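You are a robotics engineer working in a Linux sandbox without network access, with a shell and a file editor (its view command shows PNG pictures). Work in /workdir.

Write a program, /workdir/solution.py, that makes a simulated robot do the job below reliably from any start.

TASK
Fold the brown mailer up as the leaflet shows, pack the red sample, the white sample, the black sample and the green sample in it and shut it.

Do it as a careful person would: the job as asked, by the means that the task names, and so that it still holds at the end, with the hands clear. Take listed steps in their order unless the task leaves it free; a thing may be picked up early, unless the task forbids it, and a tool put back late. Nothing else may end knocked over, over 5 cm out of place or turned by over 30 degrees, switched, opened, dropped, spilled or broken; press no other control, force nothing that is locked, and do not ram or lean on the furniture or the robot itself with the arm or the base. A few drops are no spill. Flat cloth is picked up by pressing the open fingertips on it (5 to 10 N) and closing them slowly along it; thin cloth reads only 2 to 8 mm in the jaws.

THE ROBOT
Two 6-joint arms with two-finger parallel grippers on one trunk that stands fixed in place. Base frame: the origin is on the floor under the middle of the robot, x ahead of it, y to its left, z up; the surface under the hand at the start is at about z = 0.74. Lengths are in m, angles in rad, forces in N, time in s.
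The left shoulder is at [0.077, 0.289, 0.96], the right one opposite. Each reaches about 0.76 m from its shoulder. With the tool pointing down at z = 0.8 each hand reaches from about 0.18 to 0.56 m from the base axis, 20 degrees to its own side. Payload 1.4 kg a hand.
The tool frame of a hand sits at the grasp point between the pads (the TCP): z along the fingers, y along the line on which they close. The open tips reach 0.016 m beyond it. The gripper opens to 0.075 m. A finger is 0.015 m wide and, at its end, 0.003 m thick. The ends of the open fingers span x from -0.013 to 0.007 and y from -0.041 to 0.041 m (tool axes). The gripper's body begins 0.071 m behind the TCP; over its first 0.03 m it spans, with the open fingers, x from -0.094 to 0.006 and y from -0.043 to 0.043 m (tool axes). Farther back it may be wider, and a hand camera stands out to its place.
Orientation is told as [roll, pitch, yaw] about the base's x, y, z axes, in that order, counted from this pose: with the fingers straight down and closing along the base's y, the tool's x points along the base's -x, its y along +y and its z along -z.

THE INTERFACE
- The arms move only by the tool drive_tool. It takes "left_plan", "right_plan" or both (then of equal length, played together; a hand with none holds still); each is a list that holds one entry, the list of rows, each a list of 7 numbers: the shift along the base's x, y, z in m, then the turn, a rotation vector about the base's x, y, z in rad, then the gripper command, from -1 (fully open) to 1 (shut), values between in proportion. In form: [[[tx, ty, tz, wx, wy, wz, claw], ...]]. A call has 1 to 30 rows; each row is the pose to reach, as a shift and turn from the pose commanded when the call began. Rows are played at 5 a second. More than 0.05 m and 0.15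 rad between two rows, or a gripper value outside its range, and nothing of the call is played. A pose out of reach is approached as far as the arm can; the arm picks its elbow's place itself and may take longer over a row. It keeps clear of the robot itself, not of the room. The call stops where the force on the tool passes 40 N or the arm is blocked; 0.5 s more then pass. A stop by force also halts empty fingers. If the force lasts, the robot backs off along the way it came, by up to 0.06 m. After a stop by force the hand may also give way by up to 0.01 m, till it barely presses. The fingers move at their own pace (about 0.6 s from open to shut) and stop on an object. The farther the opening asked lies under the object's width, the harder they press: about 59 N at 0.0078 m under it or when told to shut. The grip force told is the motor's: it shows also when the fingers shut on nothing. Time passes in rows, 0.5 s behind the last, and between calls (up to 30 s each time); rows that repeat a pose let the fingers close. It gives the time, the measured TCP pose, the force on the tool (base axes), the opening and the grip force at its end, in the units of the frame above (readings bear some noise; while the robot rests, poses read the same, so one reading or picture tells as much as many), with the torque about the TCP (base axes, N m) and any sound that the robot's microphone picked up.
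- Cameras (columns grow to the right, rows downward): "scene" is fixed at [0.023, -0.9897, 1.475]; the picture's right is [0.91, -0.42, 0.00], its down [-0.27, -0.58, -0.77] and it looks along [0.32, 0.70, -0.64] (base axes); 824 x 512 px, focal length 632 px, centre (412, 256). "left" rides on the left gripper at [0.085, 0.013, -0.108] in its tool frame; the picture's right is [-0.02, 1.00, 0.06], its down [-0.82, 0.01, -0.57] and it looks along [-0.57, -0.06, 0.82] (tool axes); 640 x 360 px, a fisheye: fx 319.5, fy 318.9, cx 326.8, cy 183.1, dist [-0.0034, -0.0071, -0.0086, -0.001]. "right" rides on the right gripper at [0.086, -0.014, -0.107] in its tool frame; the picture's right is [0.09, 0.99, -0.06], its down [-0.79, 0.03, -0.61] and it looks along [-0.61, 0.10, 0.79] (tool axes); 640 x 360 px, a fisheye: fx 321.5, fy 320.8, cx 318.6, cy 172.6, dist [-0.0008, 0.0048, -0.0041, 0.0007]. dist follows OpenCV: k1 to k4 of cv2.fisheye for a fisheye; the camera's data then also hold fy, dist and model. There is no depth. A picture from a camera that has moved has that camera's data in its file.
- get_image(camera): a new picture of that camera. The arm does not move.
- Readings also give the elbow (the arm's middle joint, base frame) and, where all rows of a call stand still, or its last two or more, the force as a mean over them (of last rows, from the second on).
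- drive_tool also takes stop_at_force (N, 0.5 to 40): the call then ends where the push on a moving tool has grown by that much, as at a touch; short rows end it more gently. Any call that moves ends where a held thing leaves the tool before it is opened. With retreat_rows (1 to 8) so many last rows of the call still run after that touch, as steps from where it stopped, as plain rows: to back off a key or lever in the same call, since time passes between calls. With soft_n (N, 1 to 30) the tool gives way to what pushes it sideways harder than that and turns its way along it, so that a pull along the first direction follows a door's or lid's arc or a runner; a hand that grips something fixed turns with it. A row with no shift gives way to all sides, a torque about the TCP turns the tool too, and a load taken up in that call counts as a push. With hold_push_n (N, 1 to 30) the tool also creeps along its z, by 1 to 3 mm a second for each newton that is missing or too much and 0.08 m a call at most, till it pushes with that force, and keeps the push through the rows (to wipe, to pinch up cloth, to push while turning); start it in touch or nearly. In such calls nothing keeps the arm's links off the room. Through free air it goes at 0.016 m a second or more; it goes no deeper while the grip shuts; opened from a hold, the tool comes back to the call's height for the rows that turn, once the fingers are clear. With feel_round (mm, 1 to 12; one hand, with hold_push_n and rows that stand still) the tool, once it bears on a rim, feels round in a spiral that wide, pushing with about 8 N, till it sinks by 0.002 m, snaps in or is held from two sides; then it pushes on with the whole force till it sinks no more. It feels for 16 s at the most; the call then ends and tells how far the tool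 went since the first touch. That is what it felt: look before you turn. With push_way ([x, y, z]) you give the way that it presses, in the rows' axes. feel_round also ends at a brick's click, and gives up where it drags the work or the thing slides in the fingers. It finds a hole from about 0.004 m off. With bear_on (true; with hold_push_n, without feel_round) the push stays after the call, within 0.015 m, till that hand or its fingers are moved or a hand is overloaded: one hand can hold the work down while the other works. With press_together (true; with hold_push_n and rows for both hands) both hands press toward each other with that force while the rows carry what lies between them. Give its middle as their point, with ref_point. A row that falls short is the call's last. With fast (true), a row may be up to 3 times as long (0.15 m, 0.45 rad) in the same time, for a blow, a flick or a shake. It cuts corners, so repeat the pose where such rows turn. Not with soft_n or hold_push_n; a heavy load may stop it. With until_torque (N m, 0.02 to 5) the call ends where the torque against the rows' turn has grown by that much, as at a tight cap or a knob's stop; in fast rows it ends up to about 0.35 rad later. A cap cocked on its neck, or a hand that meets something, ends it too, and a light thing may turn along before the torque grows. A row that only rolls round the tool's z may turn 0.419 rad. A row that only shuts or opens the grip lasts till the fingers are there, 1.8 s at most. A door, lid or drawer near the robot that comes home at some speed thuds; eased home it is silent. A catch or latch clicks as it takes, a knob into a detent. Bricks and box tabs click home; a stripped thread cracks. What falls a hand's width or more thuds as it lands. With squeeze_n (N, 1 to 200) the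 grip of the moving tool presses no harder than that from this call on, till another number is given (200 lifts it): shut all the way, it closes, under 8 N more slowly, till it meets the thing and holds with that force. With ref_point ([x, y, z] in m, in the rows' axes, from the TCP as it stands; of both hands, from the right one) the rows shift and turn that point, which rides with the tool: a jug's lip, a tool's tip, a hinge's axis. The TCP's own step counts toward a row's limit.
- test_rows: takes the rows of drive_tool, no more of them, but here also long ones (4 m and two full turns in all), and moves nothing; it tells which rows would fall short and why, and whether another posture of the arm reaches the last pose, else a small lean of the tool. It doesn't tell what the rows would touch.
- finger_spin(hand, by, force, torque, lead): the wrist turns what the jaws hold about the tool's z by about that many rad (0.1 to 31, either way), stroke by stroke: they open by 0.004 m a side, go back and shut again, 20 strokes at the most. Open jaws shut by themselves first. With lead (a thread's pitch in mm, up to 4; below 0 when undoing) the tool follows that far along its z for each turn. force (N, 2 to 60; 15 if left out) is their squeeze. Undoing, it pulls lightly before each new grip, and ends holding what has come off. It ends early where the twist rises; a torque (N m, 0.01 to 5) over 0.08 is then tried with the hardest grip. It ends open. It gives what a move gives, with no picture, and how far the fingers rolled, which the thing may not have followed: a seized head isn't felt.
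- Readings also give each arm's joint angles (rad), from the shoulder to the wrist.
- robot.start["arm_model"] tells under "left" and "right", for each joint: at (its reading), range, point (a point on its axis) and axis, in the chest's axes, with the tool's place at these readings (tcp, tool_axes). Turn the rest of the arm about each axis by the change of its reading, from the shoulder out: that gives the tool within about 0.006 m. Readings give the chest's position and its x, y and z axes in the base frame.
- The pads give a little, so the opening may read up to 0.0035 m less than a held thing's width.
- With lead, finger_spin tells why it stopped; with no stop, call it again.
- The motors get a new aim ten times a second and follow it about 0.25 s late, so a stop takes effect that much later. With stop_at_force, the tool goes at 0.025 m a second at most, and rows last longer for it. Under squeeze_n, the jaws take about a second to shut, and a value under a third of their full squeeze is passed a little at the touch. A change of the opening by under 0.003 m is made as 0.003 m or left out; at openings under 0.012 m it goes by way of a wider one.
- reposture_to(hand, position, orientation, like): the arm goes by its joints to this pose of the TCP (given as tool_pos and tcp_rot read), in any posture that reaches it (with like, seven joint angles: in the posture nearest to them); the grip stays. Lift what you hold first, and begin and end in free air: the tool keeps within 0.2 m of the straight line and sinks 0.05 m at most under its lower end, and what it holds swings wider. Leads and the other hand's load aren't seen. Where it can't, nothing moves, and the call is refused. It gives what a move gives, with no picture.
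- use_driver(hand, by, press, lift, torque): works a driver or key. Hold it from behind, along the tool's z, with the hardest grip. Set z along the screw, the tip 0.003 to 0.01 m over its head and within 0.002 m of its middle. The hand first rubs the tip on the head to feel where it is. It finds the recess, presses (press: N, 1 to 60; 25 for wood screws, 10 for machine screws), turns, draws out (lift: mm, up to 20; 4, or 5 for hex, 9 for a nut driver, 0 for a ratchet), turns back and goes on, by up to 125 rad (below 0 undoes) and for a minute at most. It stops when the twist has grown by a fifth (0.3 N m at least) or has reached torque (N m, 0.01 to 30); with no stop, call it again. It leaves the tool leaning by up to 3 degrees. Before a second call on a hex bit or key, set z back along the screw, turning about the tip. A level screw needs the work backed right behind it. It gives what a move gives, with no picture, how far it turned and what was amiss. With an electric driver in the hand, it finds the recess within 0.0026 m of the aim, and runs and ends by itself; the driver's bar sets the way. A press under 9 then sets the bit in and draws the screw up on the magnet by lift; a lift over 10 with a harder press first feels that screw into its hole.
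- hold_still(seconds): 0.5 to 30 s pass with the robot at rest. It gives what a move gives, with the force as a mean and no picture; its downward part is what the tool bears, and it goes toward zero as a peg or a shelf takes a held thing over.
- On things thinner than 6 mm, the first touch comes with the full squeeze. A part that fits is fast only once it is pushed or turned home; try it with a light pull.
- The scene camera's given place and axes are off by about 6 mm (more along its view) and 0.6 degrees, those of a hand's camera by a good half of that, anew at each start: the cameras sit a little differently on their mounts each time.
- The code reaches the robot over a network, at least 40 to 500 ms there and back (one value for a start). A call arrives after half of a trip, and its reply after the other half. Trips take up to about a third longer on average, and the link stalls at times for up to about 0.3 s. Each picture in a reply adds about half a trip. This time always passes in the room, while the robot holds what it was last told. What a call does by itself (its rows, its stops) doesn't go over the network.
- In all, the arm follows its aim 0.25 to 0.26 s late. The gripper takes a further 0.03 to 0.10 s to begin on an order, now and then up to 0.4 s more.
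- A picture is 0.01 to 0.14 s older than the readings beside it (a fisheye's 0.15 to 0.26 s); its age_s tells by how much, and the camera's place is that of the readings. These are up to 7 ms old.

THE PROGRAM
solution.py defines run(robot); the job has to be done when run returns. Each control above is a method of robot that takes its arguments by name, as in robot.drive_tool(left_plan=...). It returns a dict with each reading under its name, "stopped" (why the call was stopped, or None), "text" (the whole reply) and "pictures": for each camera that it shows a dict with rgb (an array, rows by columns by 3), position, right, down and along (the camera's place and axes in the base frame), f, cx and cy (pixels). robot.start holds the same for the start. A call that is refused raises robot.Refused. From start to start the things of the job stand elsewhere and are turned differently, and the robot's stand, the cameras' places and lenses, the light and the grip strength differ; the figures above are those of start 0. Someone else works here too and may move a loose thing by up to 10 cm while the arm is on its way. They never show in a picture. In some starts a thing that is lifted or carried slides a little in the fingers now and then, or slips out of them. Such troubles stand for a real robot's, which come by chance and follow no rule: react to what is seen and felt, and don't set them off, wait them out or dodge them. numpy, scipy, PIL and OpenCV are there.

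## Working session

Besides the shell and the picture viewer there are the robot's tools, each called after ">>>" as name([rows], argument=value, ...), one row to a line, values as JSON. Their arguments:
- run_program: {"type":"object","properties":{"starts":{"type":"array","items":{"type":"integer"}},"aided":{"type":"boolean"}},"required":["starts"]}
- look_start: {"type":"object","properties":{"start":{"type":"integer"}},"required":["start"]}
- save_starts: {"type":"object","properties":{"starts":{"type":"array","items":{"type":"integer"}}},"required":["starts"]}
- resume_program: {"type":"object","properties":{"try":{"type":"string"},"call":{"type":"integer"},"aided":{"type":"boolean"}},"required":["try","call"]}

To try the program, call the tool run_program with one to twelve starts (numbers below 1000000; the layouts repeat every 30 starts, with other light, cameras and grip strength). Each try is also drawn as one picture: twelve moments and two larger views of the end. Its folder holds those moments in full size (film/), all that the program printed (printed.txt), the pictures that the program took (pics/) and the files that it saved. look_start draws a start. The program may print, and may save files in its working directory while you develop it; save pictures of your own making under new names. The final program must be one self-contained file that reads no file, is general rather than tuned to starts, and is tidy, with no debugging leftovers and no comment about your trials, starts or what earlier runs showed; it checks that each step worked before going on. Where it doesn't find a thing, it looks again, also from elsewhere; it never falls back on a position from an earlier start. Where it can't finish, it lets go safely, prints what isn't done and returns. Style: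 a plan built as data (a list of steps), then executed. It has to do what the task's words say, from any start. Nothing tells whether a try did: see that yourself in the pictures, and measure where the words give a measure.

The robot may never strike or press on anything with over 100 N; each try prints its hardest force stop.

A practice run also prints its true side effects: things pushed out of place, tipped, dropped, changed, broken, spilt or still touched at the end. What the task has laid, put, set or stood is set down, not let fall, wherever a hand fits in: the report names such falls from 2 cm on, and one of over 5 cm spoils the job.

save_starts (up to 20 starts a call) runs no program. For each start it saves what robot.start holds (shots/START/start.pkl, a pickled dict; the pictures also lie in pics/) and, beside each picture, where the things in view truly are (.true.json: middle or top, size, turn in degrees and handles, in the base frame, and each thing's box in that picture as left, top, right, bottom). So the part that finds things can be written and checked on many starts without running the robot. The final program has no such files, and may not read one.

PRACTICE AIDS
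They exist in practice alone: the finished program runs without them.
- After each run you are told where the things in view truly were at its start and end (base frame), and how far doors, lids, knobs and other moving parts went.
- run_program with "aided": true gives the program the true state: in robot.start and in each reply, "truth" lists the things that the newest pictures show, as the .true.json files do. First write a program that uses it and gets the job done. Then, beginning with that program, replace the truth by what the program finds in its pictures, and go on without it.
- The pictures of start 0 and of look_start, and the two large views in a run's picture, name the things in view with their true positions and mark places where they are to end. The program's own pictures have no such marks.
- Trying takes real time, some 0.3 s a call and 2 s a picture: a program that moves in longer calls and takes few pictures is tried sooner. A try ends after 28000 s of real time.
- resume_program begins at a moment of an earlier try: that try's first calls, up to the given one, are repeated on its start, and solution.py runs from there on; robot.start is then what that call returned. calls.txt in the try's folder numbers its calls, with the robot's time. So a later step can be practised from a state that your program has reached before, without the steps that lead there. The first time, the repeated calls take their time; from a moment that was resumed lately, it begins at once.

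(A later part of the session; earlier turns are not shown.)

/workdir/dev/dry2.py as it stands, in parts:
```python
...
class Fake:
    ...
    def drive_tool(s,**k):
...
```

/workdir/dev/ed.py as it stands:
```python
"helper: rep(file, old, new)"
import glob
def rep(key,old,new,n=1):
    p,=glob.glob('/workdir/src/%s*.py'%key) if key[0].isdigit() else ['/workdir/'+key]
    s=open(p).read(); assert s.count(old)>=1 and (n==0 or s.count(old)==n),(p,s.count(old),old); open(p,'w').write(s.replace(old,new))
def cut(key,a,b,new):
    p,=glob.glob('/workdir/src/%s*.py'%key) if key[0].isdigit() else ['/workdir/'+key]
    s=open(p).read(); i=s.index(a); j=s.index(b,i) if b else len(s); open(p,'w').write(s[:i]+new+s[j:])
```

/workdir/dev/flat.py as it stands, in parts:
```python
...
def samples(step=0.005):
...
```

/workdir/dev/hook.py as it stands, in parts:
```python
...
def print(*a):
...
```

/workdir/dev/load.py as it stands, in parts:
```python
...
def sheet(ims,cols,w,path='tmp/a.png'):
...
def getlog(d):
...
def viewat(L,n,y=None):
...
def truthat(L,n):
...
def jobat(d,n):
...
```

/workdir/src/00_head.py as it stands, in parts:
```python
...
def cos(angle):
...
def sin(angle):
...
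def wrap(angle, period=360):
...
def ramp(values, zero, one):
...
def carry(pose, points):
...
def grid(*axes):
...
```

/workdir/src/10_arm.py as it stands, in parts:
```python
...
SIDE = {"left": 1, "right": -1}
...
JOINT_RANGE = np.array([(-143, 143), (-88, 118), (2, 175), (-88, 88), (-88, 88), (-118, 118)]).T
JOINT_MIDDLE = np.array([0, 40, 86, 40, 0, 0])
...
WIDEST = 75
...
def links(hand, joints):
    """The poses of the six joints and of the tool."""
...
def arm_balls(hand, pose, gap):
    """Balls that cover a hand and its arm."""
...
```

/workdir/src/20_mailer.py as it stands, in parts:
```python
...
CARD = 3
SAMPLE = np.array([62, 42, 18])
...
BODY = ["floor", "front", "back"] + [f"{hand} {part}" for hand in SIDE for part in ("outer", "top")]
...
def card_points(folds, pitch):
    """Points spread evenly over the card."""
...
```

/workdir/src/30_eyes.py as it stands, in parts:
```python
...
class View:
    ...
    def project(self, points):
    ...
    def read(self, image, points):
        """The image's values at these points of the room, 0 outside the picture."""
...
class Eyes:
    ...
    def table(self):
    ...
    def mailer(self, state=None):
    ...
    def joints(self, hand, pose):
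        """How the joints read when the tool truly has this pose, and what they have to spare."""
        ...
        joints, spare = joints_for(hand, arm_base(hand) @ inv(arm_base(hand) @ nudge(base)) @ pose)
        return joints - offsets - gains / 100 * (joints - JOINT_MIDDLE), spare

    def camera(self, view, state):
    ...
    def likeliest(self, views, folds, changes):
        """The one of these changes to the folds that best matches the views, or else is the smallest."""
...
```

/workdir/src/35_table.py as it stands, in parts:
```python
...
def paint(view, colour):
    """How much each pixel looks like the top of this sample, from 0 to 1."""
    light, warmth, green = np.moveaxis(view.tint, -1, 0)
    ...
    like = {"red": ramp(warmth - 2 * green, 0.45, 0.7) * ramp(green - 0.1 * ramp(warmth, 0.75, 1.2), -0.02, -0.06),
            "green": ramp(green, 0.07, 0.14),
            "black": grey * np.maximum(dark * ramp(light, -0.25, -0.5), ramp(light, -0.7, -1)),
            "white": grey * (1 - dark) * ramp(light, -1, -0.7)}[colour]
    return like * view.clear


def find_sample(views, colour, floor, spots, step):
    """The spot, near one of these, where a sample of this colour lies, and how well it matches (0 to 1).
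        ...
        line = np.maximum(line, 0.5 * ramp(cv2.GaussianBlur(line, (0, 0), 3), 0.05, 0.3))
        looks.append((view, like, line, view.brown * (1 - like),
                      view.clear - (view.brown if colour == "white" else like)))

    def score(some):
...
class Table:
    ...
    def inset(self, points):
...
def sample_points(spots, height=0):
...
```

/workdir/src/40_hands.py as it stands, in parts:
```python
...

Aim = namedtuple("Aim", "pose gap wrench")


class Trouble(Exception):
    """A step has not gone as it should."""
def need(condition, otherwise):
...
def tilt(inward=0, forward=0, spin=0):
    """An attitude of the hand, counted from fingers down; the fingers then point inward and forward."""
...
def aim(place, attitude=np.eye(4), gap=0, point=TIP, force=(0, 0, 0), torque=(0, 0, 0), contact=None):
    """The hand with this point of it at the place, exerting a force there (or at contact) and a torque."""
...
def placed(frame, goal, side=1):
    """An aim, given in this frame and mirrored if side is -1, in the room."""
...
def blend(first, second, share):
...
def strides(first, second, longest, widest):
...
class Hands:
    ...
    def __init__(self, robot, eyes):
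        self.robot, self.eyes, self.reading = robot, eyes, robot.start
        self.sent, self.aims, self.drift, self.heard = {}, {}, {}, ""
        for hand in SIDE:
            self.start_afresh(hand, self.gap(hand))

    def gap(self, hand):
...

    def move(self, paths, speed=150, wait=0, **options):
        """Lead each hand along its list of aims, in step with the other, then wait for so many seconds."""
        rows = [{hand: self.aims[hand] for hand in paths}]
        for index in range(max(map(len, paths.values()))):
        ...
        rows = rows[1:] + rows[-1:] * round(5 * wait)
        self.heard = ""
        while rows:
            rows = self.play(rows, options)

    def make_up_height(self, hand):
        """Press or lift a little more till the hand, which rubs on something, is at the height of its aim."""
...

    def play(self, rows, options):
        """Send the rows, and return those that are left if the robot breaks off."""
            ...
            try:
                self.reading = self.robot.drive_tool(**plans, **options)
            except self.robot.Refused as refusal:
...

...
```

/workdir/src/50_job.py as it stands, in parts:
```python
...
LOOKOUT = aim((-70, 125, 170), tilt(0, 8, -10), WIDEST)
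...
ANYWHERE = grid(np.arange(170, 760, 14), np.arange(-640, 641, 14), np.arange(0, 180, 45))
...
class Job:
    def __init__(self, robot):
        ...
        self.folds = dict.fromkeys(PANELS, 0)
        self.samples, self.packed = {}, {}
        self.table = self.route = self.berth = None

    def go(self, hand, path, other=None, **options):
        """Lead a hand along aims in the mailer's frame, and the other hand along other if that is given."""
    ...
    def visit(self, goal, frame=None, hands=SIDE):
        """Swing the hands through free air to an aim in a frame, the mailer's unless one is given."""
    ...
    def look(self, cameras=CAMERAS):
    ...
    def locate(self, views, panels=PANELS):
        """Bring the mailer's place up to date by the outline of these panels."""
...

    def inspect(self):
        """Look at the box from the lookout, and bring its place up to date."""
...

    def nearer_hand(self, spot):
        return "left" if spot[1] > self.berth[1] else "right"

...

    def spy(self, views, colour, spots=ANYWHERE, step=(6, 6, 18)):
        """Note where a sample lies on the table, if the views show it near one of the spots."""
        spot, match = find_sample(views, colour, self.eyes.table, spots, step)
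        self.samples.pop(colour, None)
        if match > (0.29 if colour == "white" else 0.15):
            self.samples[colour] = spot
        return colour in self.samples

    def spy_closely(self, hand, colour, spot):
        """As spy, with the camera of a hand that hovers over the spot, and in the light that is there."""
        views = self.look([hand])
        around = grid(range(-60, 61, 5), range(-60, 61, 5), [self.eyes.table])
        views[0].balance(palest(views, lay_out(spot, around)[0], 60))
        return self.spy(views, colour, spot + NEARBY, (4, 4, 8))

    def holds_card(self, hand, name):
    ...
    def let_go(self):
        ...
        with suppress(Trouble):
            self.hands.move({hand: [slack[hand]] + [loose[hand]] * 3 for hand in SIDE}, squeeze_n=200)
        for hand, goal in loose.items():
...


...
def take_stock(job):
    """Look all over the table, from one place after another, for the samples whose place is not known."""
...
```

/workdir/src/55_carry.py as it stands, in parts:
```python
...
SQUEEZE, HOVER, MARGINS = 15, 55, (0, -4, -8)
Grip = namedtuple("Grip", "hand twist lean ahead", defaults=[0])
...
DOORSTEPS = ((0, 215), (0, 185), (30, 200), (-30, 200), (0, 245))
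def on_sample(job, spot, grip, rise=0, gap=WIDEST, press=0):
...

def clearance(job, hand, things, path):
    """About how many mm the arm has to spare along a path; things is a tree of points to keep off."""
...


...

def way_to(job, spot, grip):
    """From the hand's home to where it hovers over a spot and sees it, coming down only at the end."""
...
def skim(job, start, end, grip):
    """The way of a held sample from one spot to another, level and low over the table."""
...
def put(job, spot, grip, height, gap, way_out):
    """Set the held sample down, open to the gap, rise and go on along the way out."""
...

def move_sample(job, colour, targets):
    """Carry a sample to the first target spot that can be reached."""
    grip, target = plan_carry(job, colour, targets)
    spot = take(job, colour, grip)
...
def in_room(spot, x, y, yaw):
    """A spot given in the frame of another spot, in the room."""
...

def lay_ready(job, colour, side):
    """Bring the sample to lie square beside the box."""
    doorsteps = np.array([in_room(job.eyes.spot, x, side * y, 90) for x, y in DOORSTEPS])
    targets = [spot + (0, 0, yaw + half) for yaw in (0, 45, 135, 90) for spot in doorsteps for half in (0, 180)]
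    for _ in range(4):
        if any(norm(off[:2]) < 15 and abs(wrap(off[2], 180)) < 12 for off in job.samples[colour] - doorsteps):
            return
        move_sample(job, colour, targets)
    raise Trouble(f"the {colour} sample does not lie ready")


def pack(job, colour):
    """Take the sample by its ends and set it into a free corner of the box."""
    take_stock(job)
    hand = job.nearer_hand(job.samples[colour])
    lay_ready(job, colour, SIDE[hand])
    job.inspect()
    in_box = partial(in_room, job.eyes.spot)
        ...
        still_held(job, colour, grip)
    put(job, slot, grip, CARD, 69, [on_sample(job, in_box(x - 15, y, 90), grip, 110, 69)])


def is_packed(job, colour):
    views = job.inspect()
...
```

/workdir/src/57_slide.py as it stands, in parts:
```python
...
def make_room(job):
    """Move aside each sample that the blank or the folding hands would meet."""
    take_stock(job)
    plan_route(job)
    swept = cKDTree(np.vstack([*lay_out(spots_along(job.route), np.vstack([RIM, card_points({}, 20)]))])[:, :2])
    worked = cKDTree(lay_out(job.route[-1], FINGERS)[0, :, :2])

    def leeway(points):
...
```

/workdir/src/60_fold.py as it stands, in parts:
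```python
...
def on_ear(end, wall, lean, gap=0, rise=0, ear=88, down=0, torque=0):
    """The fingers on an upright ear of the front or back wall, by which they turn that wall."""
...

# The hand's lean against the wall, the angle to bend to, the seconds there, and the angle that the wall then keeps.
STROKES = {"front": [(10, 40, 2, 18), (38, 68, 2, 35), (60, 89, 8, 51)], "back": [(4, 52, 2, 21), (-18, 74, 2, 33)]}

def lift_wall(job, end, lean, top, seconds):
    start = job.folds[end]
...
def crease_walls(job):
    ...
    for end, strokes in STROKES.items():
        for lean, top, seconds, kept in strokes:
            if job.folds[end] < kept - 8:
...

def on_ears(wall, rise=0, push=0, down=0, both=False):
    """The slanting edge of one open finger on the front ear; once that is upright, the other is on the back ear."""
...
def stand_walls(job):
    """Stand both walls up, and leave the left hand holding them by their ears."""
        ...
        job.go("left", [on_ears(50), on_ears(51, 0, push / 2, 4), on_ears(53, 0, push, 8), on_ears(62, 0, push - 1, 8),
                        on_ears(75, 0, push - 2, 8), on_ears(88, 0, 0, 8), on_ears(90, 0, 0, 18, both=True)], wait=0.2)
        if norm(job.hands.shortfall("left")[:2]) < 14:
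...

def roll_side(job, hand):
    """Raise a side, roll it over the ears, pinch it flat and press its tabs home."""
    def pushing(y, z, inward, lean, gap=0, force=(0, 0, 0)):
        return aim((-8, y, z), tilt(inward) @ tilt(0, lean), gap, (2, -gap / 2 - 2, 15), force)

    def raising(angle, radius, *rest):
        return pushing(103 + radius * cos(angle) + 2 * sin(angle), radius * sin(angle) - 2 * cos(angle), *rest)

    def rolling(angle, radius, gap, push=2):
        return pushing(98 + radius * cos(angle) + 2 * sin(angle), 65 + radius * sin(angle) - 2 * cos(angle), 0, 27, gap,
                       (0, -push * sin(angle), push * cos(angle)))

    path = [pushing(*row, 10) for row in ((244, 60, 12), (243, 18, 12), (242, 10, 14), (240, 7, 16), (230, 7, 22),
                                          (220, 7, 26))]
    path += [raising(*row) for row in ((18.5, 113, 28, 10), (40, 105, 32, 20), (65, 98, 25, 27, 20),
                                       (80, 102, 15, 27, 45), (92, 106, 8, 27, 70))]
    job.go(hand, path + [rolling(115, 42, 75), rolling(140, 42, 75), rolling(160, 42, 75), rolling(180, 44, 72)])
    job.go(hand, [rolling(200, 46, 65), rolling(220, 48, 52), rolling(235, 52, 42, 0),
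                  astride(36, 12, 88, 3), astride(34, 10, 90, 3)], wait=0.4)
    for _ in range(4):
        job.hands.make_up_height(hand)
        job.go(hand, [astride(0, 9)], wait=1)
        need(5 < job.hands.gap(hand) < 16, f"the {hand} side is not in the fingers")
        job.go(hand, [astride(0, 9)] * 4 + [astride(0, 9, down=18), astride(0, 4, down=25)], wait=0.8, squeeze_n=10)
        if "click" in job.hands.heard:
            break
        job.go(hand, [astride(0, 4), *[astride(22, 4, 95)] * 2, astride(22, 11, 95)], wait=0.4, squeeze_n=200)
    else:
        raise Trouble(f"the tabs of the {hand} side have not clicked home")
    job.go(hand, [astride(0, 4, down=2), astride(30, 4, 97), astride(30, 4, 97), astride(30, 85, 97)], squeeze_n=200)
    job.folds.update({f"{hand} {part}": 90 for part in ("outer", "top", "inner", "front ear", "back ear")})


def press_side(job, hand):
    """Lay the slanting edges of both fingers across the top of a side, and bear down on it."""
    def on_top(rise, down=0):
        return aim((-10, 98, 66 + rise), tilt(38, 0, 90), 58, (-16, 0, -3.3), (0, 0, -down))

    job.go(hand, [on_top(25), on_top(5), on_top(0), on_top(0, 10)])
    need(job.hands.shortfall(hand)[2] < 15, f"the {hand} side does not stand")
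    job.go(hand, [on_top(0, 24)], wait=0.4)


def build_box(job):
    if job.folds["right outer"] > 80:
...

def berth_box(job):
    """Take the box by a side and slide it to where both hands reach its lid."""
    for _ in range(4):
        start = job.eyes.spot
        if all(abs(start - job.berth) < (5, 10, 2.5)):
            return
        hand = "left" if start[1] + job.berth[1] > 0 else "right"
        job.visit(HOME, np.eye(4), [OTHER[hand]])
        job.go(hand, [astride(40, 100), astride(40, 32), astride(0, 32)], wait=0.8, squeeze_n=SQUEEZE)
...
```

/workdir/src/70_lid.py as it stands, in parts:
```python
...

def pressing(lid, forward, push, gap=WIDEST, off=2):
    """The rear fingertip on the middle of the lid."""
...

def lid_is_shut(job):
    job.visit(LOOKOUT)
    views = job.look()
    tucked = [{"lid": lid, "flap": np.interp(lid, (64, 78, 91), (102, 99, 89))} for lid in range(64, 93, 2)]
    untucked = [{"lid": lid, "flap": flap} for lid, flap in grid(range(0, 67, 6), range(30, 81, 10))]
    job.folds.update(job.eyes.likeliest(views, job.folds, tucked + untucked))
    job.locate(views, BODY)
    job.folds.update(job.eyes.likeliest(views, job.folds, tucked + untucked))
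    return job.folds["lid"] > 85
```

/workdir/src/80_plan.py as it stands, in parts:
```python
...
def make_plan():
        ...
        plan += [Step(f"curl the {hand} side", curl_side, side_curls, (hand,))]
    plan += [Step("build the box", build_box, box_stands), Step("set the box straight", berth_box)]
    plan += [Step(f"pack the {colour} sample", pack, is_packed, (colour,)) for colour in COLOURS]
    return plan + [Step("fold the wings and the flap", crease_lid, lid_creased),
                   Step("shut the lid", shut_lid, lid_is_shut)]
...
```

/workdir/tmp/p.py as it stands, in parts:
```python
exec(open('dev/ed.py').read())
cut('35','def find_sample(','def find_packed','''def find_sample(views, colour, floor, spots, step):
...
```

```bash
cd /workdir && cp -r src tmp/src_070 && python - <<'E'
exec(open('dev/ed.py').read())
# ---- hands: squeeze as a state, spare in read coordinates
rep('40','''        self.sent, self.aims, self.drift, self.heard = {}, {}, {}, ""
''','''        self.sent, self.aims, self.drift = {}, {}, {}
        self.heard, self.squeeze = "", FULL_SQUEEZE
''')
rep('40','''Aim = namedtuple("Aim", "pose gap wrench")
''','''Aim = namedtuple("Aim", "pose gap wrench")
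FULL_SQUEEZE = 200
''')
rep('40','''    def move(self, paths, speed=150, wait=0, **options):
        """Lead each hand along its list of aims, in step with the other, then wait for so many seconds."""
''','''    def move(self, paths, speed=150, wait=0, squeeze=None):
        """Lead each hand along its list of aims, in step with the other, then wait for so many seconds.

        A squeeze holds until another is given.
        """
        self.heard, self.squeeze = "", squeeze or self.squeeze
''')
rep('40','''        self.heard = ""
        while rows:
            rows = self.play(rows, options)
''','''        while rows:
            rows = self.play(rows)
''')
rep('40','def play(self, rows, options):','def play(self, rows):')
rep('40','drive_tool(**plans, **options)','drive_tool(**plans, squeeze_n=self.squeeze)')
rep('30','''        return joints - offsets - gains / 100 * (joints - JOINT_MIDDLE), spare
''','''        joints = joints - offsets - gains / 100 * (joints - JOINT_MIDDLE)
        return joints, min(spare, *(joints - JOINT_RANGE[0]), *(JOINT_RANGE[1] - joints))

    def before_trunk(self, hand, pose, gap):
        """How far the robot, by its readings, takes the arm to be from the room that it guards."""
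        return before_trunk(arm_balls(hand, links(hand, self.joints(hand, pose)[0])[-1], gap))
''')
import re,glob
for f in glob.glob('src/[5-8]*.py'):
    s=open(f).read(); s=s.replace('squeeze_n=200','squeeze=FULL_SQUEEZE').replace('squeeze_n=','squeeze='); open(f,'w').write(s)

# ---- job.inspect with shapes
cut('50','    def inspect(self):','    def nearer_hand','''    def inspect(self, shapes=({},)):
        """Look at the box from the lookout. Bring its place up to date, and its folds by the likeliest of the shapes."""
        self.visit(LOOKOUT)
        views = self.look()
        self.folds.update(self.eyes.likeliest(views, self.folds, shapes))
        self.locate(views, BODY)
        self.folds.update(self.eyes.likeliest(views, self.folds, shapes))
        return views

''')
cut('70','def lid_is_shut',None,'''def lid_is_shut(job):
    tucked = [{"lid": lid, "flap": np.interp(lid, (64, 78, 91), (102, 99, 89))} for lid in range(64, 93, 2)]
    untucked = [{"lid": lid, "flap": flap} for lid, flap in grid(range(0, 67, 6), range(30, 81, 10))]
    job.inspect(tucked + untucked)
    return job.folds["lid"] > 85


''')

# ---- walls
cut('60',"# The hand's lean against the wall",'def lift_wall','''# The hand's lean against the wall, the angle to bend the wall to, and the seconds there.
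STROKES = {"front": [(10, 40, 2), (38, 68, 2), (60, 88, 8)], "back": [(4, 52, 2), (-18, 74, 2)]}


def kept(angle, seconds):
    """The angle that a crease keeps after it was held at this one."""
    return (angle - 12) * np.interp(seconds, (2, 8), (0.58, 0.65))


def within_reach(job, end, lean, top):
    """The lean and the angle of a stroke, cut down to what the trunk and the wrist leave room for."""
    def pose(wall, lean):
        return placed(job.eyes.mailer(), on_ear(end, wall, lean), SIDE["right"]).pose

    lean -= sum(job.eyes.before_trunk("right", pose(job.folds[end], lean - less), 30) < -2 for less in range(15))
    return lean, top - sum(job.eyes.joints("right", pose(top - less, lean))[1] < 4 for less in range(10))


''')
cut('60','        for lean, top, seconds, kept in strokes:','def on_ears','''        for lean, top, seconds in strokes:
            if job.folds[end] < kept(top, seconds) - 8:
                lean, top = within_reach(job, end, lean, top)
                lift_wall(job, end, lean, top, seconds)
                rest = job.folds[end] = kept(top, seconds)
                at = partial(on_ear, end, rest, lean)
                job.go("right", [on_ear(end, (top + rest) / 2, lean, ear=82), at(), at(30), at(30), at(30, 30)])


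''')
rep('60','on_ears(88, 0, 0, 8), on_ears(90, 0, 0, 18, both=True)], wait=0.2)','on_ears(88, 0, 0, 8), on_ears(90, 0, 0, 26, both=True)], wait=0.2)')

# ---- sides
cut('60','def roll_side','def press_side','''def pushing(y, z, inward, lean, gap=0, force=(0, 0, 0)):
    """The tip of the inner finger at a place beside or over a side."""
    return aim((-8, y, z), tilt(inward) @ tilt(0, lean), gap, (2, -gap / 2 - 2, 15), force)


def raising(angle, radius, *rest):
    return pushing(103 + radius * cos(angle) + 2 * sin(angle), radius * sin(angle) - 2 * cos(angle), *rest)


def rolling(angle, radius, gap, push=2):
    return pushing(98 + radius * cos(angle) + 2 * sin(angle), 65 + radius * sin(angle) - 2 * cos(angle), 0, 27, gap,
                   (0, -push * sin(angle), push * cos(angle)))


def side_folds(hand, *angles):
    return {f"{hand} {part}": angle for part, angle in zip(("outer", "top", "inner"), angles)}


def roll_side(job, hand):
    """Raise a side, roll it over the ears, pinch it flat and press its tabs home."""
    if job.folds[f"{hand} outer"] < 20:
        path = [pushing(*row, 10) for row in ((244, 60, 12), (243, 18, 12), (242, 10, 14), (240, 7, 16), (230, 7, 22),
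                                              (220, 7, 26))]
        path += [raising(*row) for row in ((18.5, 113, 28, 10), (40, 105, 32, 20), (65, 98, 25, 27, 20),
                                           (80, 102, 15, 27, 45), (92, 106, 8, 27, 70))]
        path += [rolling(angle, 42, WIDEST) for angle in (115, 140, 160)]
    else:
        path = [raising(*row, 0, 27, WIDEST) for row in ((75, 130), (70, 85), (85, 75), (100, 75), (115, 77))]
    job.go(hand, path + [rolling(180, 44, 72)])
    job.go(hand, [rolling(200, 46, 65), rolling(220, 48, 52), rolling(235, 52, 42, 0),
                  astride(36, 12, 88, 3), astride(34, 10, 90, 3)], wait=0.4)
    for _ in range(4):
        job.hands.make_up_height(hand)
        job.go(hand, [astride(0, 9)], wait=1)
        if 5 < job.hands.gap(hand) < 16:
            job.go(hand, [astride(0, 9)] * 4 + [astride(0, 9, down=18), astride(0, 4, down=25)], wait=0.8, squeeze=10)
            if "click" in job.hands.heard:
                break
        job.go(hand, [astride(0, 4), *[astride(22, 4, 95)] * 2, astride(22, 11, 95)], wait=0.4, squeeze=FULL_SQUEEZE)
    else:
        job.go(hand, [rolling(*row, 0) for row in ((235, 52, 42), (220, 48, 52), (200, 46, 65), (180, 44, 75), (130, 60, 75))])
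        raise Trouble(f"the tabs of the {hand} side have not clicked home")
    job.go(hand, [astride(0, 4, down=2), *[astride(30, 4, 97)] * 2, astride(30, 85, 97)], squeeze=FULL_SQUEEZE)
    job.folds.update(side_folds(hand, 90, 90, 90))


''')
cut('60','def build_box','def berth_box','''def lock_first_side(job):
    stand_walls(job)
    roll_side(job, "right")
    press_side(job, "right")
    job.go("left", [on_ears(90), on_ears(90, 30), aim((-20, 180, 120), tilt(22, 10, 45))])


def lock_second_side(job):
    press_side(job, "right")
    roll_side(job, "left")
    press_side(job, "left")


def side_stands(hand, job):
    """Tell a locked side from one that lies flat or has sprung half open; the walls spring back with the first."""
    slants = grid((0, 18, 35, 50), (0, 21, 34, 48)) if hand == "right" else [(90, 90)]
    loose = [{**side_folds(hand, *angles), "front": front, "back": back}
             for angles in ((0, 16, 6), (48, 36, 65)) for front, back in slants]
    job.inspect(loose + [{**side_folds(hand, 90, 90, 90), "front": 90, "back": 90}])
    return job.folds[f"{hand} outer"] > 80


''')
rep('60','''def berth_box(job):
    """Take the box by a side and slide it to where both hands reach its lid."""
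    for _ in range(4):
        start = job.eyes.spot
        if all(abs(start - job.berth) < (5, 10, 2.5)):
            return
        hand = "left" if start[1] + job.berth[1] > 0 else "right"
''','''def at_berth(job, leeway):
    return all(abs(job.eyes.spot - job.berth) < leeway * np.array([5, 10, 2.5]))


def berth_box(job, leeway=1):
    """Take the box by a side and slide it to where both hands reach its lid."""
    for _ in range(4):
        if at_berth(job, leeway):
            return
        hand = "left" if job.eyes.spot[1] + job.berth[1] > 0 else "right"
''')
rep('70','def pressing(','def on_top_of_lid(')
s=open('src/70_lid.py').read().replace('on_top_of_lid(','pressing('); open('src/70_lid.py','w').write(s)
rep('80','''    plan += [Step("build the box", build_box, box_stands), Step("set the box straight", berth_box)]
''','''    plan += [Step("stand the walls up and lock the right side", lock_first_side, partial(side_stands, "right")),
             Step("lock the left side", lock_second_side, partial(side_stands, "left")),
             Step("set the box straight for packing", berth_box)]
''')
rep('80','''    return plan + [Step("fold the wings''','''    return plan + [Step("set the box straight for shutting", berth_box),
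                   Step("fold the wings''')

# ---- carrying
cut('55','def clearance','def way_to','''def closely(path):
    """The aims of a path, with more between them."""
    yield path[0]
    for first, second in zip(path, path[1:]):
        count = int(strides(first.pose, second.pose, 22, 7)) + 1
        yield from (blend(first, second, (part + 1) / count) for part in range(count))


def clearance(job, hand, things, path):
    """About how many mm the arm has to spare along a path; things is a tree of points to keep off."""
    least = np.inf
    for goal in closely(path):
        balls = arm_balls(hand, goal.pose, goal.gap)
        middles, radii = balls[:, :3], balls[:, 3]
        height = middles[:, 2] - radii - job.eyes.table
        clutter = np.maximum(job.table.room(middles) - radii - 10 + height / 7, height - 275) / 2
        least = min(least, 3 * (job.eyes.joints(hand, goal.pose)[1] - 2), before_trunk(balls) - 5, clutter.min(),
                    height[radii > 12].min() - 8, (things.query(middles)[0] - radii - height / 25).min() - 2)
        if least < min(MARGINS):
            break
    return least


def plan_carry(job, colour, choices):
    """A grip on the sample and a spot to which it can be carried, from the first list of spots that has one."""
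    spot = job.samples[colour]
    others = [place for name, place in job.samples.items() if name != colour]
    card = carry(job.eyes.mailer(), card_points(job.folds, 8))
    things = cKDTree(np.vstack([card[card[:, 2] > job.eyes.table + 5], np.zeros((1, 3)),
                                *(sample_points(place, job.eyes.table + SAMPLE[2])[0] for place in others)]))
    hand = job.nearer_hand(spot)
    room_for = partial(clearance, job, hand, things)
    options = []
    for twist, cost in ((0, 0), (90, 15), (14, 20), (-14, 20), (27, 35), (-27, 35)):
        for grip in (Grip(hand, twist + half, lean) for half in (0, 180) for lean in (0, 15, -15, 30, -28, 42)):
            room = room_for([on_sample(job, spot, grip)])
            if room > min(MARGINS):
                room = min(room, room_for(way_to(job, spot, grip)))
                awkward = cost + abs(grip.lean) / 2 + abs(wrap(spot[2] + grip.twist)) / 15
                options.append((awkward - min(room, 25), room, grip))
    for targets, margin, (_, room, grip) in product(choices, MARGINS, sorted(options)):
        for target in targets if room > margin else ():
            if (room_for([on_sample(job, target, grip)]) > margin + 8 and room_for(way_to(job, target, grip)) > margin
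                    and room_for(skim(job, spot, target, grip)) > margin):
                return grip, target
    raise Trouble(f"no way to take the {colour} sample")


''')
rep('55','''def move_sample(job, colour, targets):
    """Carry a sample to the first target spot that can be reached."""
    grip, target = plan_carry(job, colour, targets)''','''def move_sample(job, colour, *choices):
    """Carry a sample to a spot that can be reached, from the first list of spots that has one."""
    grip, target = plan_carry(job, colour, choices)''')
cut('55','def lay_ready','def pack','''def lay_ready(job, colour, side):
    """Bring the sample to lie square beside the box, by way of a slanting spot if the wrist needs that."""
    doorsteps = np.array([in_room(job.eyes.spot, x, side * y, yaw) for x, y in DOORSTEPS for yaw in (90, 270)])

    def lies_at(spot, reach):
        off = job.samples[colour] - spot
        return norm(off[:2]) < reach and abs(wrap(off[2], 180)) < 12

    for _ in range(4):
        if any(lies_at(spot, 15) for spot in doorsteps):
            return
        slanting = [spot + (0, side * out, yaw) for out in (30, 80) for yaw in (45, 135, 90) for spot in doorsteps]
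        move_sample(job, colour, doorsteps, [spot for spot in slanting if not lies_at(spot, 80)])
    raise Trouble(f"the {colour} sample does not lie ready")


''')
rep('55','''    take_stock(job)
    hand = job.nearer_hand(job.samples[colour])
    lay_ready(job, colour, SIDE[hand])
    job.inspect()
''','''    berth_box(job, 2)
    take_stock(job)
    hand = job.nearer_hand(job.samples[colour])
    lay_ready(job, colour, SIDE[hand])
    job.inspect()
    need(at_berth(job, 3), "the box has been pushed aside")
''')
E
sed -n 1,100p src/00_head.py; sed -n 1,125p src/30_eyes.py; sed -n 72,130p src/35_table.py
```

```text
"""Fold a flat mailer into a box, pack four samples in it and shut it.

The job is the list of steps that make_plan() returns, at the end of this file.
Lengths are in mm, angles in degrees, forces in N and torques in N mm; a pose is a 4 x 4 matrix.
The mailer's frame has its origin in the middle of the floor panel, x toward the lid and z up.
Moves on the mailer are written for the left hand and mirrored for the right one.
"""
import re
from collections import namedtuple
from contextlib import suppress
from functools import lru_cache, partial

import cv2
import numpy as np
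from numpy.linalg import inv, norm, solve
from scipy import ndimage
from scipy.linalg import block_diag
from scipy.spatial import cKDTree

# ---------------------------------------------------------------- geometry


def cos(angle):
    return np.cos(np.radians(angle))


def sin(angle):
    return np.sin(np.radians(angle))


def atan(y, x):
    return np.degrees(np.arctan2(y, x))


def wrap(angle, period=360):
    return (angle + period / 2) % period - period / 2


def ramp(values, zero, one):
    return np.clip((values - zero) / (one - zero), 0, 1)


def shift(x=0, y=0, z=0):
    pose = np.eye(4)
    pose[:3, 3] = x, y, z
    return pose


def turn(x=0, y=0, z=0):
    """The pose that turns by this rotation vector."""
    pose = np.eye(4)
    pose[:3, :3] = cv2.Rodrigues(np.radians([x, y, z]))[0]
    return pose


def turn_of(pose):
    return np.degrees(cv2.Rodrigues(pose[:3, :3].copy())[0].ravel())


def nudge(six):
    return shift(*six[:3]) @ turn(*six[3:])


def change(first, second):
    """The shift and the turn, in the outer axes, that lead from one pose to another."""
    return np.r_[second[:3, 3] - first[:3, 3], turn_of(second @ inv(first))]


def between(first, second, share):
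    step = change(first, second) * share
    pose = turn(*step[3:]) @ first
    pose[:3, 3] = first[:3, 3] + step[:3]
    return pose


def carry(pose, points):
    return np.asarray(points) @ pose[:3, :3].T + pose[:3, 3]


def lay_out(spots, points):
    """The points of a thing for each of many spots (x, y, yaw) on the table."""
    x, y, yaw = np.atleast_2d(spots).T[:, :, None]
    u, v, w = np.moveaxis(np.asarray(points, float), -1, 0)
    return np.stack([x + cos(yaw) * u - sin(yaw) * v, y + sin(yaw) * u + cos(yaw) * v, 0 * x + w], -1)


def grid(*axes):
    return np.stack(np.meshgrid(*axes, indexing="ij"), -1).reshape(-1, len(axes)).astype(float)


def climb(score, spots, step, rounds):
    """The spot with the highest score, sought ever more finely round the best of the given ones."""
    around = grid(*[(-1, 0, 1)] * 3) * step
    for finer in 0.6 ** np.arange(rounds + 1):
        scores = np.concatenate([score(part) for part in np.array_split(spots, 1 + len(spots) // 2000)])
        best = spots[np.argsort(-scores)[:max(3, int(24 * finer))]]
        spots = (best[:, None] + around * finer).reshape(-1, 3)
    return best[0], scores.max()


# ---------------------------------------------------------------- pictures


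class View:
    """One picture. Its camera's true pose, and with it the robot's outline, are filled in by Eyes."""

    def __init__(self, camera, picture, joints, gaps):
        self.camera, self.joints, self.gaps = camera, joints, gaps
        self.rgb = cv2.GaussianBlur(np.float32(picture["rgb"]), (0, 0), 0.8) + 4
        self.focal = np.array([picture["f"], picture.get("fy") or picture["f"]])
        self.centre = np.array([picture["cx"], picture["cy"]])
        self.fisheye = picture["dist"] if picture.get("model") == "fisheye" else None
        self.pose = shift(*np.multiply(picture["position"], 1000))
        left, _, right = np.linalg.svd(np.transpose([picture["right"], picture["down"], picture["along"]]))
        self.pose[:3, :3] = left @ right
        self.mount = inv(links(camera, joints[camera])[-1]) @ self.pose if camera in SIDE else self.pose
        self.slack = np.zeros(6)
        self.clear = self.tint = self.brown = self.card = None

    def pixels(self, local):
        """Where points, given in the camera's own frame, fall in the picture."""
        if self.fisheye is None:
            return self.centre + self.focal * local[..., :2] / np.maximum(local[..., 2:], 1)
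        radius = np.hypot(local[..., :1], local[..., 1:2]) + 1e-9
        angle = np.minimum(np.arctan2(radius, local[..., 2:]), 1.4)
        bent = angle * np.polyval([*self.fisheye[::-1], 1], angle ** 2)
        return self.centre + self.focal * local[..., :2] * (bent / radius)

    def project(self, points):
        return self.pixels(carry(inv(self.pose), points))

    def read(self, image, points):
        """The image's values at these points of the room, 0 outside the picture."""
        where = np.float32(self.project(points))
        return cv2.remap(image, where if where.ndim == 3 else where[None], None, cv2.INTER_LINEAR)

    def hide(self, balls):
        """Mark what the robot covers, and the dark corners of a fisheye."""
        clear = np.ones(self.rgb.shape[:2], np.uint8)
        if self.fisheye is not None:
            clear = cv2.circle(0 * clear, np.int32(self.centre).tolist(), int(0.96 * self.focal[0]), 1, -1)
        ring = np.arange(0, 360, 30)[:, None]
        for middle, radius in zip(carry(inv(self.pose), balls[:, :3]), balls[:, 3]):
            if middle[2] > 0 and norm(middle) > 1.05 * radius:
                axes = np.linalg.svd(middle[None])[2] * radius / np.sqrt(1 - radius ** 2 / (middle @ middle))
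                cv2.fillPoly(clear, [np.int32(self.pixels(middle + cos(ring) * axes[1] + sin(ring) * axes[2]))], 0)
        self.clear = np.float32(clear)

    def balance(self, white):
        """Express the colours against the table's: brightness, warmth and greenness, all as logarithms."""
        red, green, blue = np.moveaxis(np.log(self.rgb / np.float32(white)), -1, 0)
        self.tint = np.dstack([green, red - blue, green - (red + blue) / 2])
        self.brown = ramp(red - blue, 0.09, 0.25) * self.clear
        self.card = 2 * self.brown - self.clear

    def silhouette(self, mailer, folds, names=PANELS):
        mask = np.zeros(self.rgb.shape[:2], np.uint8)
        for name, pose in panel_poses(folds).items():
            for face in (-CARD / 2, CARD / 2) if name in names else ():
                outline = self.project(carry(mailer @ pose @ shift(z=face), EDGES[name][0]))
                cv2.fillPoly(mask, [np.int32(np.clip(outline, -3000, 3000) * 8)], 1, shift=3)
        return np.float32(mask)

    def outline(self, mailer, folds, names):
        """The points of these panels that bound the mailer in the picture, and the outward way at each."""
        points, ways = [], []
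        for name, pose in panel_poses(folds).items():
            if name in names:
                edge, way, corner = EDGES[name]
                points.append([carry(pose @ shift(z=face), edge[corner > 3]) for face in (-CARD / 2, CARD / 2)])
                ways.append(way[corner > 3] @ pose[:3, :3].T)
        points, ways = np.tile(np.concatenate(points, 1), (1, 2, 1)), np.vstack(ways)
        spots = self.project(carry(mailer, points))
        along = self.project(carry(mailer, points[0] + np.r_[ways, -ways])) - spots[0]
        outward = along[:, ::-1] * (1, -1) / (norm(along, axis=1, keepdims=True) + 1e-9)
        outer = ((spots * outward).sum(-1).argmax(0), np.arange(len(outward)))
        points, spots = points[outer], spots[outer]
        covered = profile(self.silhouette(mailer, folds), spots, outward, [-4, -2, 2, 3.5, 5]) > 0.5
        keep = (covered == (True, True, False, False, False)).all(1)
        return points[keep], spots[keep], outward[keep]

    def card_edges(self, spots, outward, span):
        """How far outward of each spot the card ends, in pixels, and whether it ends within the span."""
        steps = np.arange(-span - 5, span + 5.1, 0.5)
        blue, warmth, clear = (profile(image, spots, outward, steps)
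                               for image in (self.rgb[..., 2], self.tint[..., 1], self.clear))
        inner, outer = np.s_[:, 2:-18], np.s_[:, 18:-2]
        slope = blue[:, 11:-9] - blue[:, 9:-11]
        likely = (warmth[inner] - warmth[outer] > 0.15) & (blue[outer] > 1.2 * blue[inner])
        strength = slope * likely * (clear[inner] * clear[outer] > 0.9)
        rows, peak = np.arange(len(spots)), 1 + strength[:, 1:-1].argmax(1)
        before, at, after = (slope[rows, peak + step] for step in (-1, 0, 1))
        fine = np.clip(0.25 * (before - after) / np.minimum(before - 2 * at + after, -1e-6), -0.5, 0.5)
        return steps[10 + peak] + fine, (strength[rows, peak] > 2.5) & (at >= np.maximum(before, after))


def profile(image, spots, ways, steps):
    """The image's values along a line through each spot."""
    where = spots[:, None] + ways[:, None] * np.asarray(steps)[:, None]
    return ndimage.map_coordinates(image, [where[..., 1], where[..., 0]], order=1)


def palest(views, points, percent):
    """The colour of the bare table, taken from the palest of these points of it."""
    seen = np.vstack([view.read(view.rgb, points)[view.read(view.clear, points) > 0.99] for view in views])
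    return np.median(seen[seen[:, 2] >= np.percentile(seen[:, 2], 100 - percent)], 0)


def slopes(function, values, which):
    """The derivatives of a function by some of its values."""
    steps, base = 0.01 * np.eye(len(values)), function(values)
    result = np.zeros((len(base), len(values)))
    for index in which:
        result[:, index] = (function(values + steps[index]) - base) / 0.01
    return result


def fingertip(brightness, guess):
    """The pixel at which the dark finger near this guess ends."""
    corner = np.int32(guess) - (25, 22)
    patch = brightness[corner[1]:corner[1] + 50, corner[0]:corner[0] + 50]
    patch = cv2.resize(patch, None, fx=4, fy=4, interpolation=cv2.INTER_CUBIC)
    level = (np.percentile(patch[-30:], 15) + np.percentile(patch[:40], 30)) / 2
    for _ in range(2):
        blobs = ndimage.label(patch < level)[0]


class Table:
    """A map of the table top: how far each place is from its near edge and from anything in the way."""
    CELL, X, Y = 5, np.arange(60, 1000, 5), np.arange(-800, 801, 5)

    def __init__(self, views, mailer, samples):
        """The mailer and the samples, which can be moved, do not count as being in the way."""
        height = mailer[2, 3] - CARD / 2
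        cells = grid(self.X, self.Y, [height]).reshape(len(self.X), len(self.Y), 3)
        x, y = cells[..., 0], cells[..., 1]
        boxes = lay_out(samples, grid((-0.5, 0.5), (-0.5, 0.5), (0, 1)) * (SAMPLE + (10, 10, 2)) + (0, 0, height))
        bare, seen = 0.05, 0.05
        for view in views:
            light, warmth, green = np.moveaxis(cv2.GaussianBlur(view.tint, (0, 0), 1), -1, 0)
            plain = (np.hypot(*np.gradient(light)) < 0.022) & (abs(warmth) < 0.24) & (abs(green) < 0.08) & (light > -0.9)
            shown = cv2.erode(view.clear, np.ones((25, 25)))
            for corners in view.project(boxes):
                cv2.fillConvexPoly(shown, cv2.convexHull(np.int32(corners)), 0)
            rays = view.pose[:3, 3] - cells
            weight = view.read(cv2.erode(shown, np.ones((5, 5))), cells) * view.focal[0] * rays[..., 2] / (rays ** 2).sum(-1)
            bare, seen = bare + weight * view.read(np.float32(plain), cells), seen + weight
        loose = np.vstack([carry(mailer, card_points({}, 8)), *sample_points(samples)])
        away = cKDTree(loose[:, :2]).query(cells[..., :2], distance_upper_bound=50)[0]
        bare, covered = bare / seen, away < 26

        def edges(slope):
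            """On lines of this slope: how sharply the bare top ends, and where, toward the robot and toward the wall."""
            use = ~covered & (abs(y) < 500)
            line = np.int32(np.clip((x - slope * y - self.X[0])[use] / self.CELL, 0, len(self.X) - 1))
            level = (np.bincount(line, bare[use], len(self.X)) + 1) / (np.bincount(line, None, len(self.X)) + 1)
            wide = ndimage.uniform_filter1d(level, 9)
            near = (np.roll(wide, -7) ** 4 - level) * (self.X < 380)
            far = (np.roll(wide, 7) - level) * (self.X > self.X[near.argmax()] + 530)
            return near.max() + far.max(), slope, self.X[near.argmax()], self.X[far.argmax()]

        _, self.slope, self.near, far = max(map(edges, np.arange(-0.2, 0.2, 0.005)))
        depth = x - self.slope * y
        fringe = (depth < self.near + 25) | ((x < 250) & (abs(y) < 420))  # the edge, and the robot's own shadow
        blobs = ndimage.label((ndimage.uniform_filter(bare, 2) < 0.5) & ~covered & ~fringe)[0]
        free = ((blobs == 0) | (np.bincount(blobs.ravel())[blobs] < 30)) & (depth < far)
        patches = ndimage.label(ndimage.distance_transform_edt(free & (depth > self.near)) > 5)[0]
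        top = patches == np.bincount(patches[(away < 8) & (patches > 0)]).argmax()
        free &= (ndimage.distance_transform_edt(~top) <= 6) | fringe
        self.distances = ndimage.distance_transform_edt(free) * self.CELL
        self.bare = bare

    def room(self, points):
        where = (np.moveaxis(points[..., :2] - (self.X[0], self.Y[0]), -1, 0)) / self.CELL
        return ndimage.map_coordinates(self.distances, where, order=1, mode="nearest")

    def inset(self, points):
        return points[..., 0] - self.slope * points[..., 1] - self.near


def sample_points(spots, height=0):
    return lay_out(spots, grid(np.linspace(-0.5, 0.5, 7), np.linspace(-0.5, 0.5, 5), [0]) * SAMPLE + (0, 0, height))
```

```bash
cd /workdir && python - <<'E'
exec(open('dev/ed.py').read())
rep('00','from functools import lru_cache, partial\n','from copy import copy\nfrom functools import lru_cache, partial\nfrom itertools import product\n')
rep('30','''    def silhouette(self,''','''    def without(self, mask):
        """This view with a part of it blanked out."""
        view, rest = copy(self), 1 - cv2.dilate(mask, np.ones((5, 5)))
        view.clear, view.brown = self.clear * rest, self.brown * rest
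        return view

    def silhouette(self,''')
rep('35','''    """How much each pixel looks like the top of this sample, from 0 to 1."""''','''    """How much each pixel looks like the top of this sample, or like a "bare" underside, from 0 to 1."""''')
rep('35','''            "green": ramp(green, 0.07, 0.14),
''','''            "green": ramp(green, 0.07, 0.14),
            "bare": ramp(warmth, 0.2, 0.35) * ramp(green, -0.14, -0.07),
''')
rep('35','''        looks.append((view, like, line, view.brown * (1 - like),
                      view.clear - (view.brown if colour == "white" else like)))
''','''        line, side = (view.clear, like) if colour == "bare" else (line, view.brown * (1 - like))
        looks.append((view, like, line, side, view.clear - (view.brown if colour == "white" else like)))
''')
rep('35','''        self.bare = bare
''','')
cut('50','    def spy(self','    def spy_closely','''    def spy(self, views, colour, spots=ANYWHERE, step=(6, 6, 18)):
        """Note where a sample lies on the table, either way up, if the views show it near one of the spots."""
        self.samples.pop(colour, None)
        spot, match = find_sample(views, colour, self.eyes.table, spots, step)
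        if match > (0.29 if colour == "white" else 0.15):
            self.samples[colour], self.upturned[colour] = spot, False
        elif self.table:
            views = [view.without(view.silhouette(self.eyes.mailer(), self.folds)) for view in views]
            free = np.minimum(self.table.room(spots), self.table.inset(spots))
            spot, match = find_sample(views, "bare", self.eyes.table, spots[free >= min(free.max(), 10)], step)
            if match > 0.55:
                self.samples[colour], self.upturned[colour] = spot, True
        return colour in self.samples

''')
rep('50','self.samples, self.packed = {}, {}','self.samples, self.packed, self.upturned = {}, {}, {}')
rep('55','''    put(job, slot, grip, CARD, 69, [on_sample(job, in_box(x - 15, y, 90), grip, 110, 69)])
''','''    put(job, slot, grip, CARD, 69, [on_sample(job, in_box(x - 15, y, 90), grip, 110, 69)])
    if job.upturned[colour]:
        job.packed[colour] = slot  # brown on brown it can't be seen, but the fingers have felt it all the way
''')
E
cat > tmp/v2.py <<'E'
exec(open('/workdir/dev/load.py').read())
L=getlog('070_start25'); S=pickle.load(open('runs/070_start25/states.pkl','rb')); j=jobat('070_start25',max(S))
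for ns in ((233,234,235),(237,238,239),(237,238,239,241,242,243),(234,),(242,),(220,)):
    V=[viewat(L,n) for n in ns]; V=[v.without(v.silhouette(j.eyes.mailer(),j.folds)) for v in V]
    free=np.minimum(j.table.room(ANYWHERE),j.table.inset(ANYWHERE)); sp=ANYWHERE[free>=10]; t=time.time()
    a,m=find_sample(V,'bare',j.eyes.table,sp,(6,6,18)); b,m2=find_sample(V,'bare',j.eyes.table,sp[norm((sp-a)[:,:2],axis=1)>70],(6,6,18))
    print(ns,a,round(m,2),'| next',b,round(m2,2),round(time.time()-t,1))
E
python tmp/v2.py
```

```text
(233, 234, 235) [ 427.  -164.7   87.8] 0.38 | next [742.9 -26.7  63. ] 0.15 0.6
(237, 238, 239) [ 424.7 -164.5   83.5] 0.34 | next [742.9 -26.7  63. ] 0.15 0.6
(237, 238, 239, 241, 242, 243) [ 427.7 -169.2   88.4] 0.37 | next [737.6 -48.2  73.2] 0.12 1.2
(234,) [ 427.  -165.2   87. ] 0.41 | next [488.3 354.3 149.6] 0.11 0.3
(242,) [ 429.  -169.5   90.6] 0.51 | next [ 711.3 -521.7   90. ] 0.09 0.2
(220,) [ 369.9 -215.2   83.3] 0.26 | next [ 468.2 -287.2   64.6] 0.22 0.2
```

```bash
cd /workdir && cat > tmp/v3.py <<'E'
exec(open('/workdir/dev/load.py').read())
np.set_printoptions(precision=2)
L=getlog('070_start25'); ims=[]
for n in (220,234,235,238,242,246):
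    v=viewat(L,n); t=truthat(L,n)['red sample']; c=np.multiply(t['centre'],1000)
    print(n,[v.read(v.tint,np.array([c+o]))[0,0] for o in((8,0,9),(-45,0,-9),(0,-50,-9),(45,0,-9))])
    c=np.int32(v.project(c)); r=70 if n==220 else 45
    im=np.dstack([paint(v,'bare'),v.brown,v.clear*.4])*255
    im=cv2.copyMakeBorder(im,200,200,200,200,0); c+=200
    ims.append(cv2.resize(im[c[1]-r:c[1]+r,c[0]-r:c[0]+r],(200,200)))
sheet(ims,6,200)
E
python tmp/v3.py
```

```text
220 [array([-1.07,  0.52, -0.13], dtype=float32), array([-0.09, -0.03, -0.01], dtype=float32), array([-0.01, -0.02, -0.01], dtype=float32), array([-1.08,  0.52, -0.14], dtype=float32)]
234 [array([-0.32,  0.38,  0.02], dtype=float32), array([-0.1 , -0.01, -0.01], dtype=float32), array([-0.02, -0.  , -0.  ], dtype=float32), array([-0.14,  0.02, -0.01], dtype=float32)]
235 [array([-0.32,  0.35,  0.01], dtype=float32), array([-0.12, -0.01, -0.01], dtype=float32), array([-0.04,  0.  , -0.01], dtype=float32), array([-0.1 ,  0.  , -0.01], dtype=float32)]
238 [array([-0.7 ,  0.39,  0.04], dtype=float32), array([-0.47,  0.02,  0.01], dtype=float32), array([-0.28,  0.01,  0.01], dtype=float32), array([-0.52,  0.05,  0.01], dtype=float32)]
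242 [array([-0.6 ,  0.4 ,  0.03], dtype=float32), array([0., 0., 0.], dtype=float32), array([-0.03,  0.  ,  0.  ], dtype=float32), array([-0.46,  0.03,  0.02], dtype=float32)]
246 [array([-0.5 ,  0.39,  0.02], dtype=float32), array([-0.27, -0.  , -0.  ], dtype=float32), array([-0.04, -0.  , -0.01], dtype=float32), array([-0.26,  0.04,  0.  ], dtype=float32)]
```

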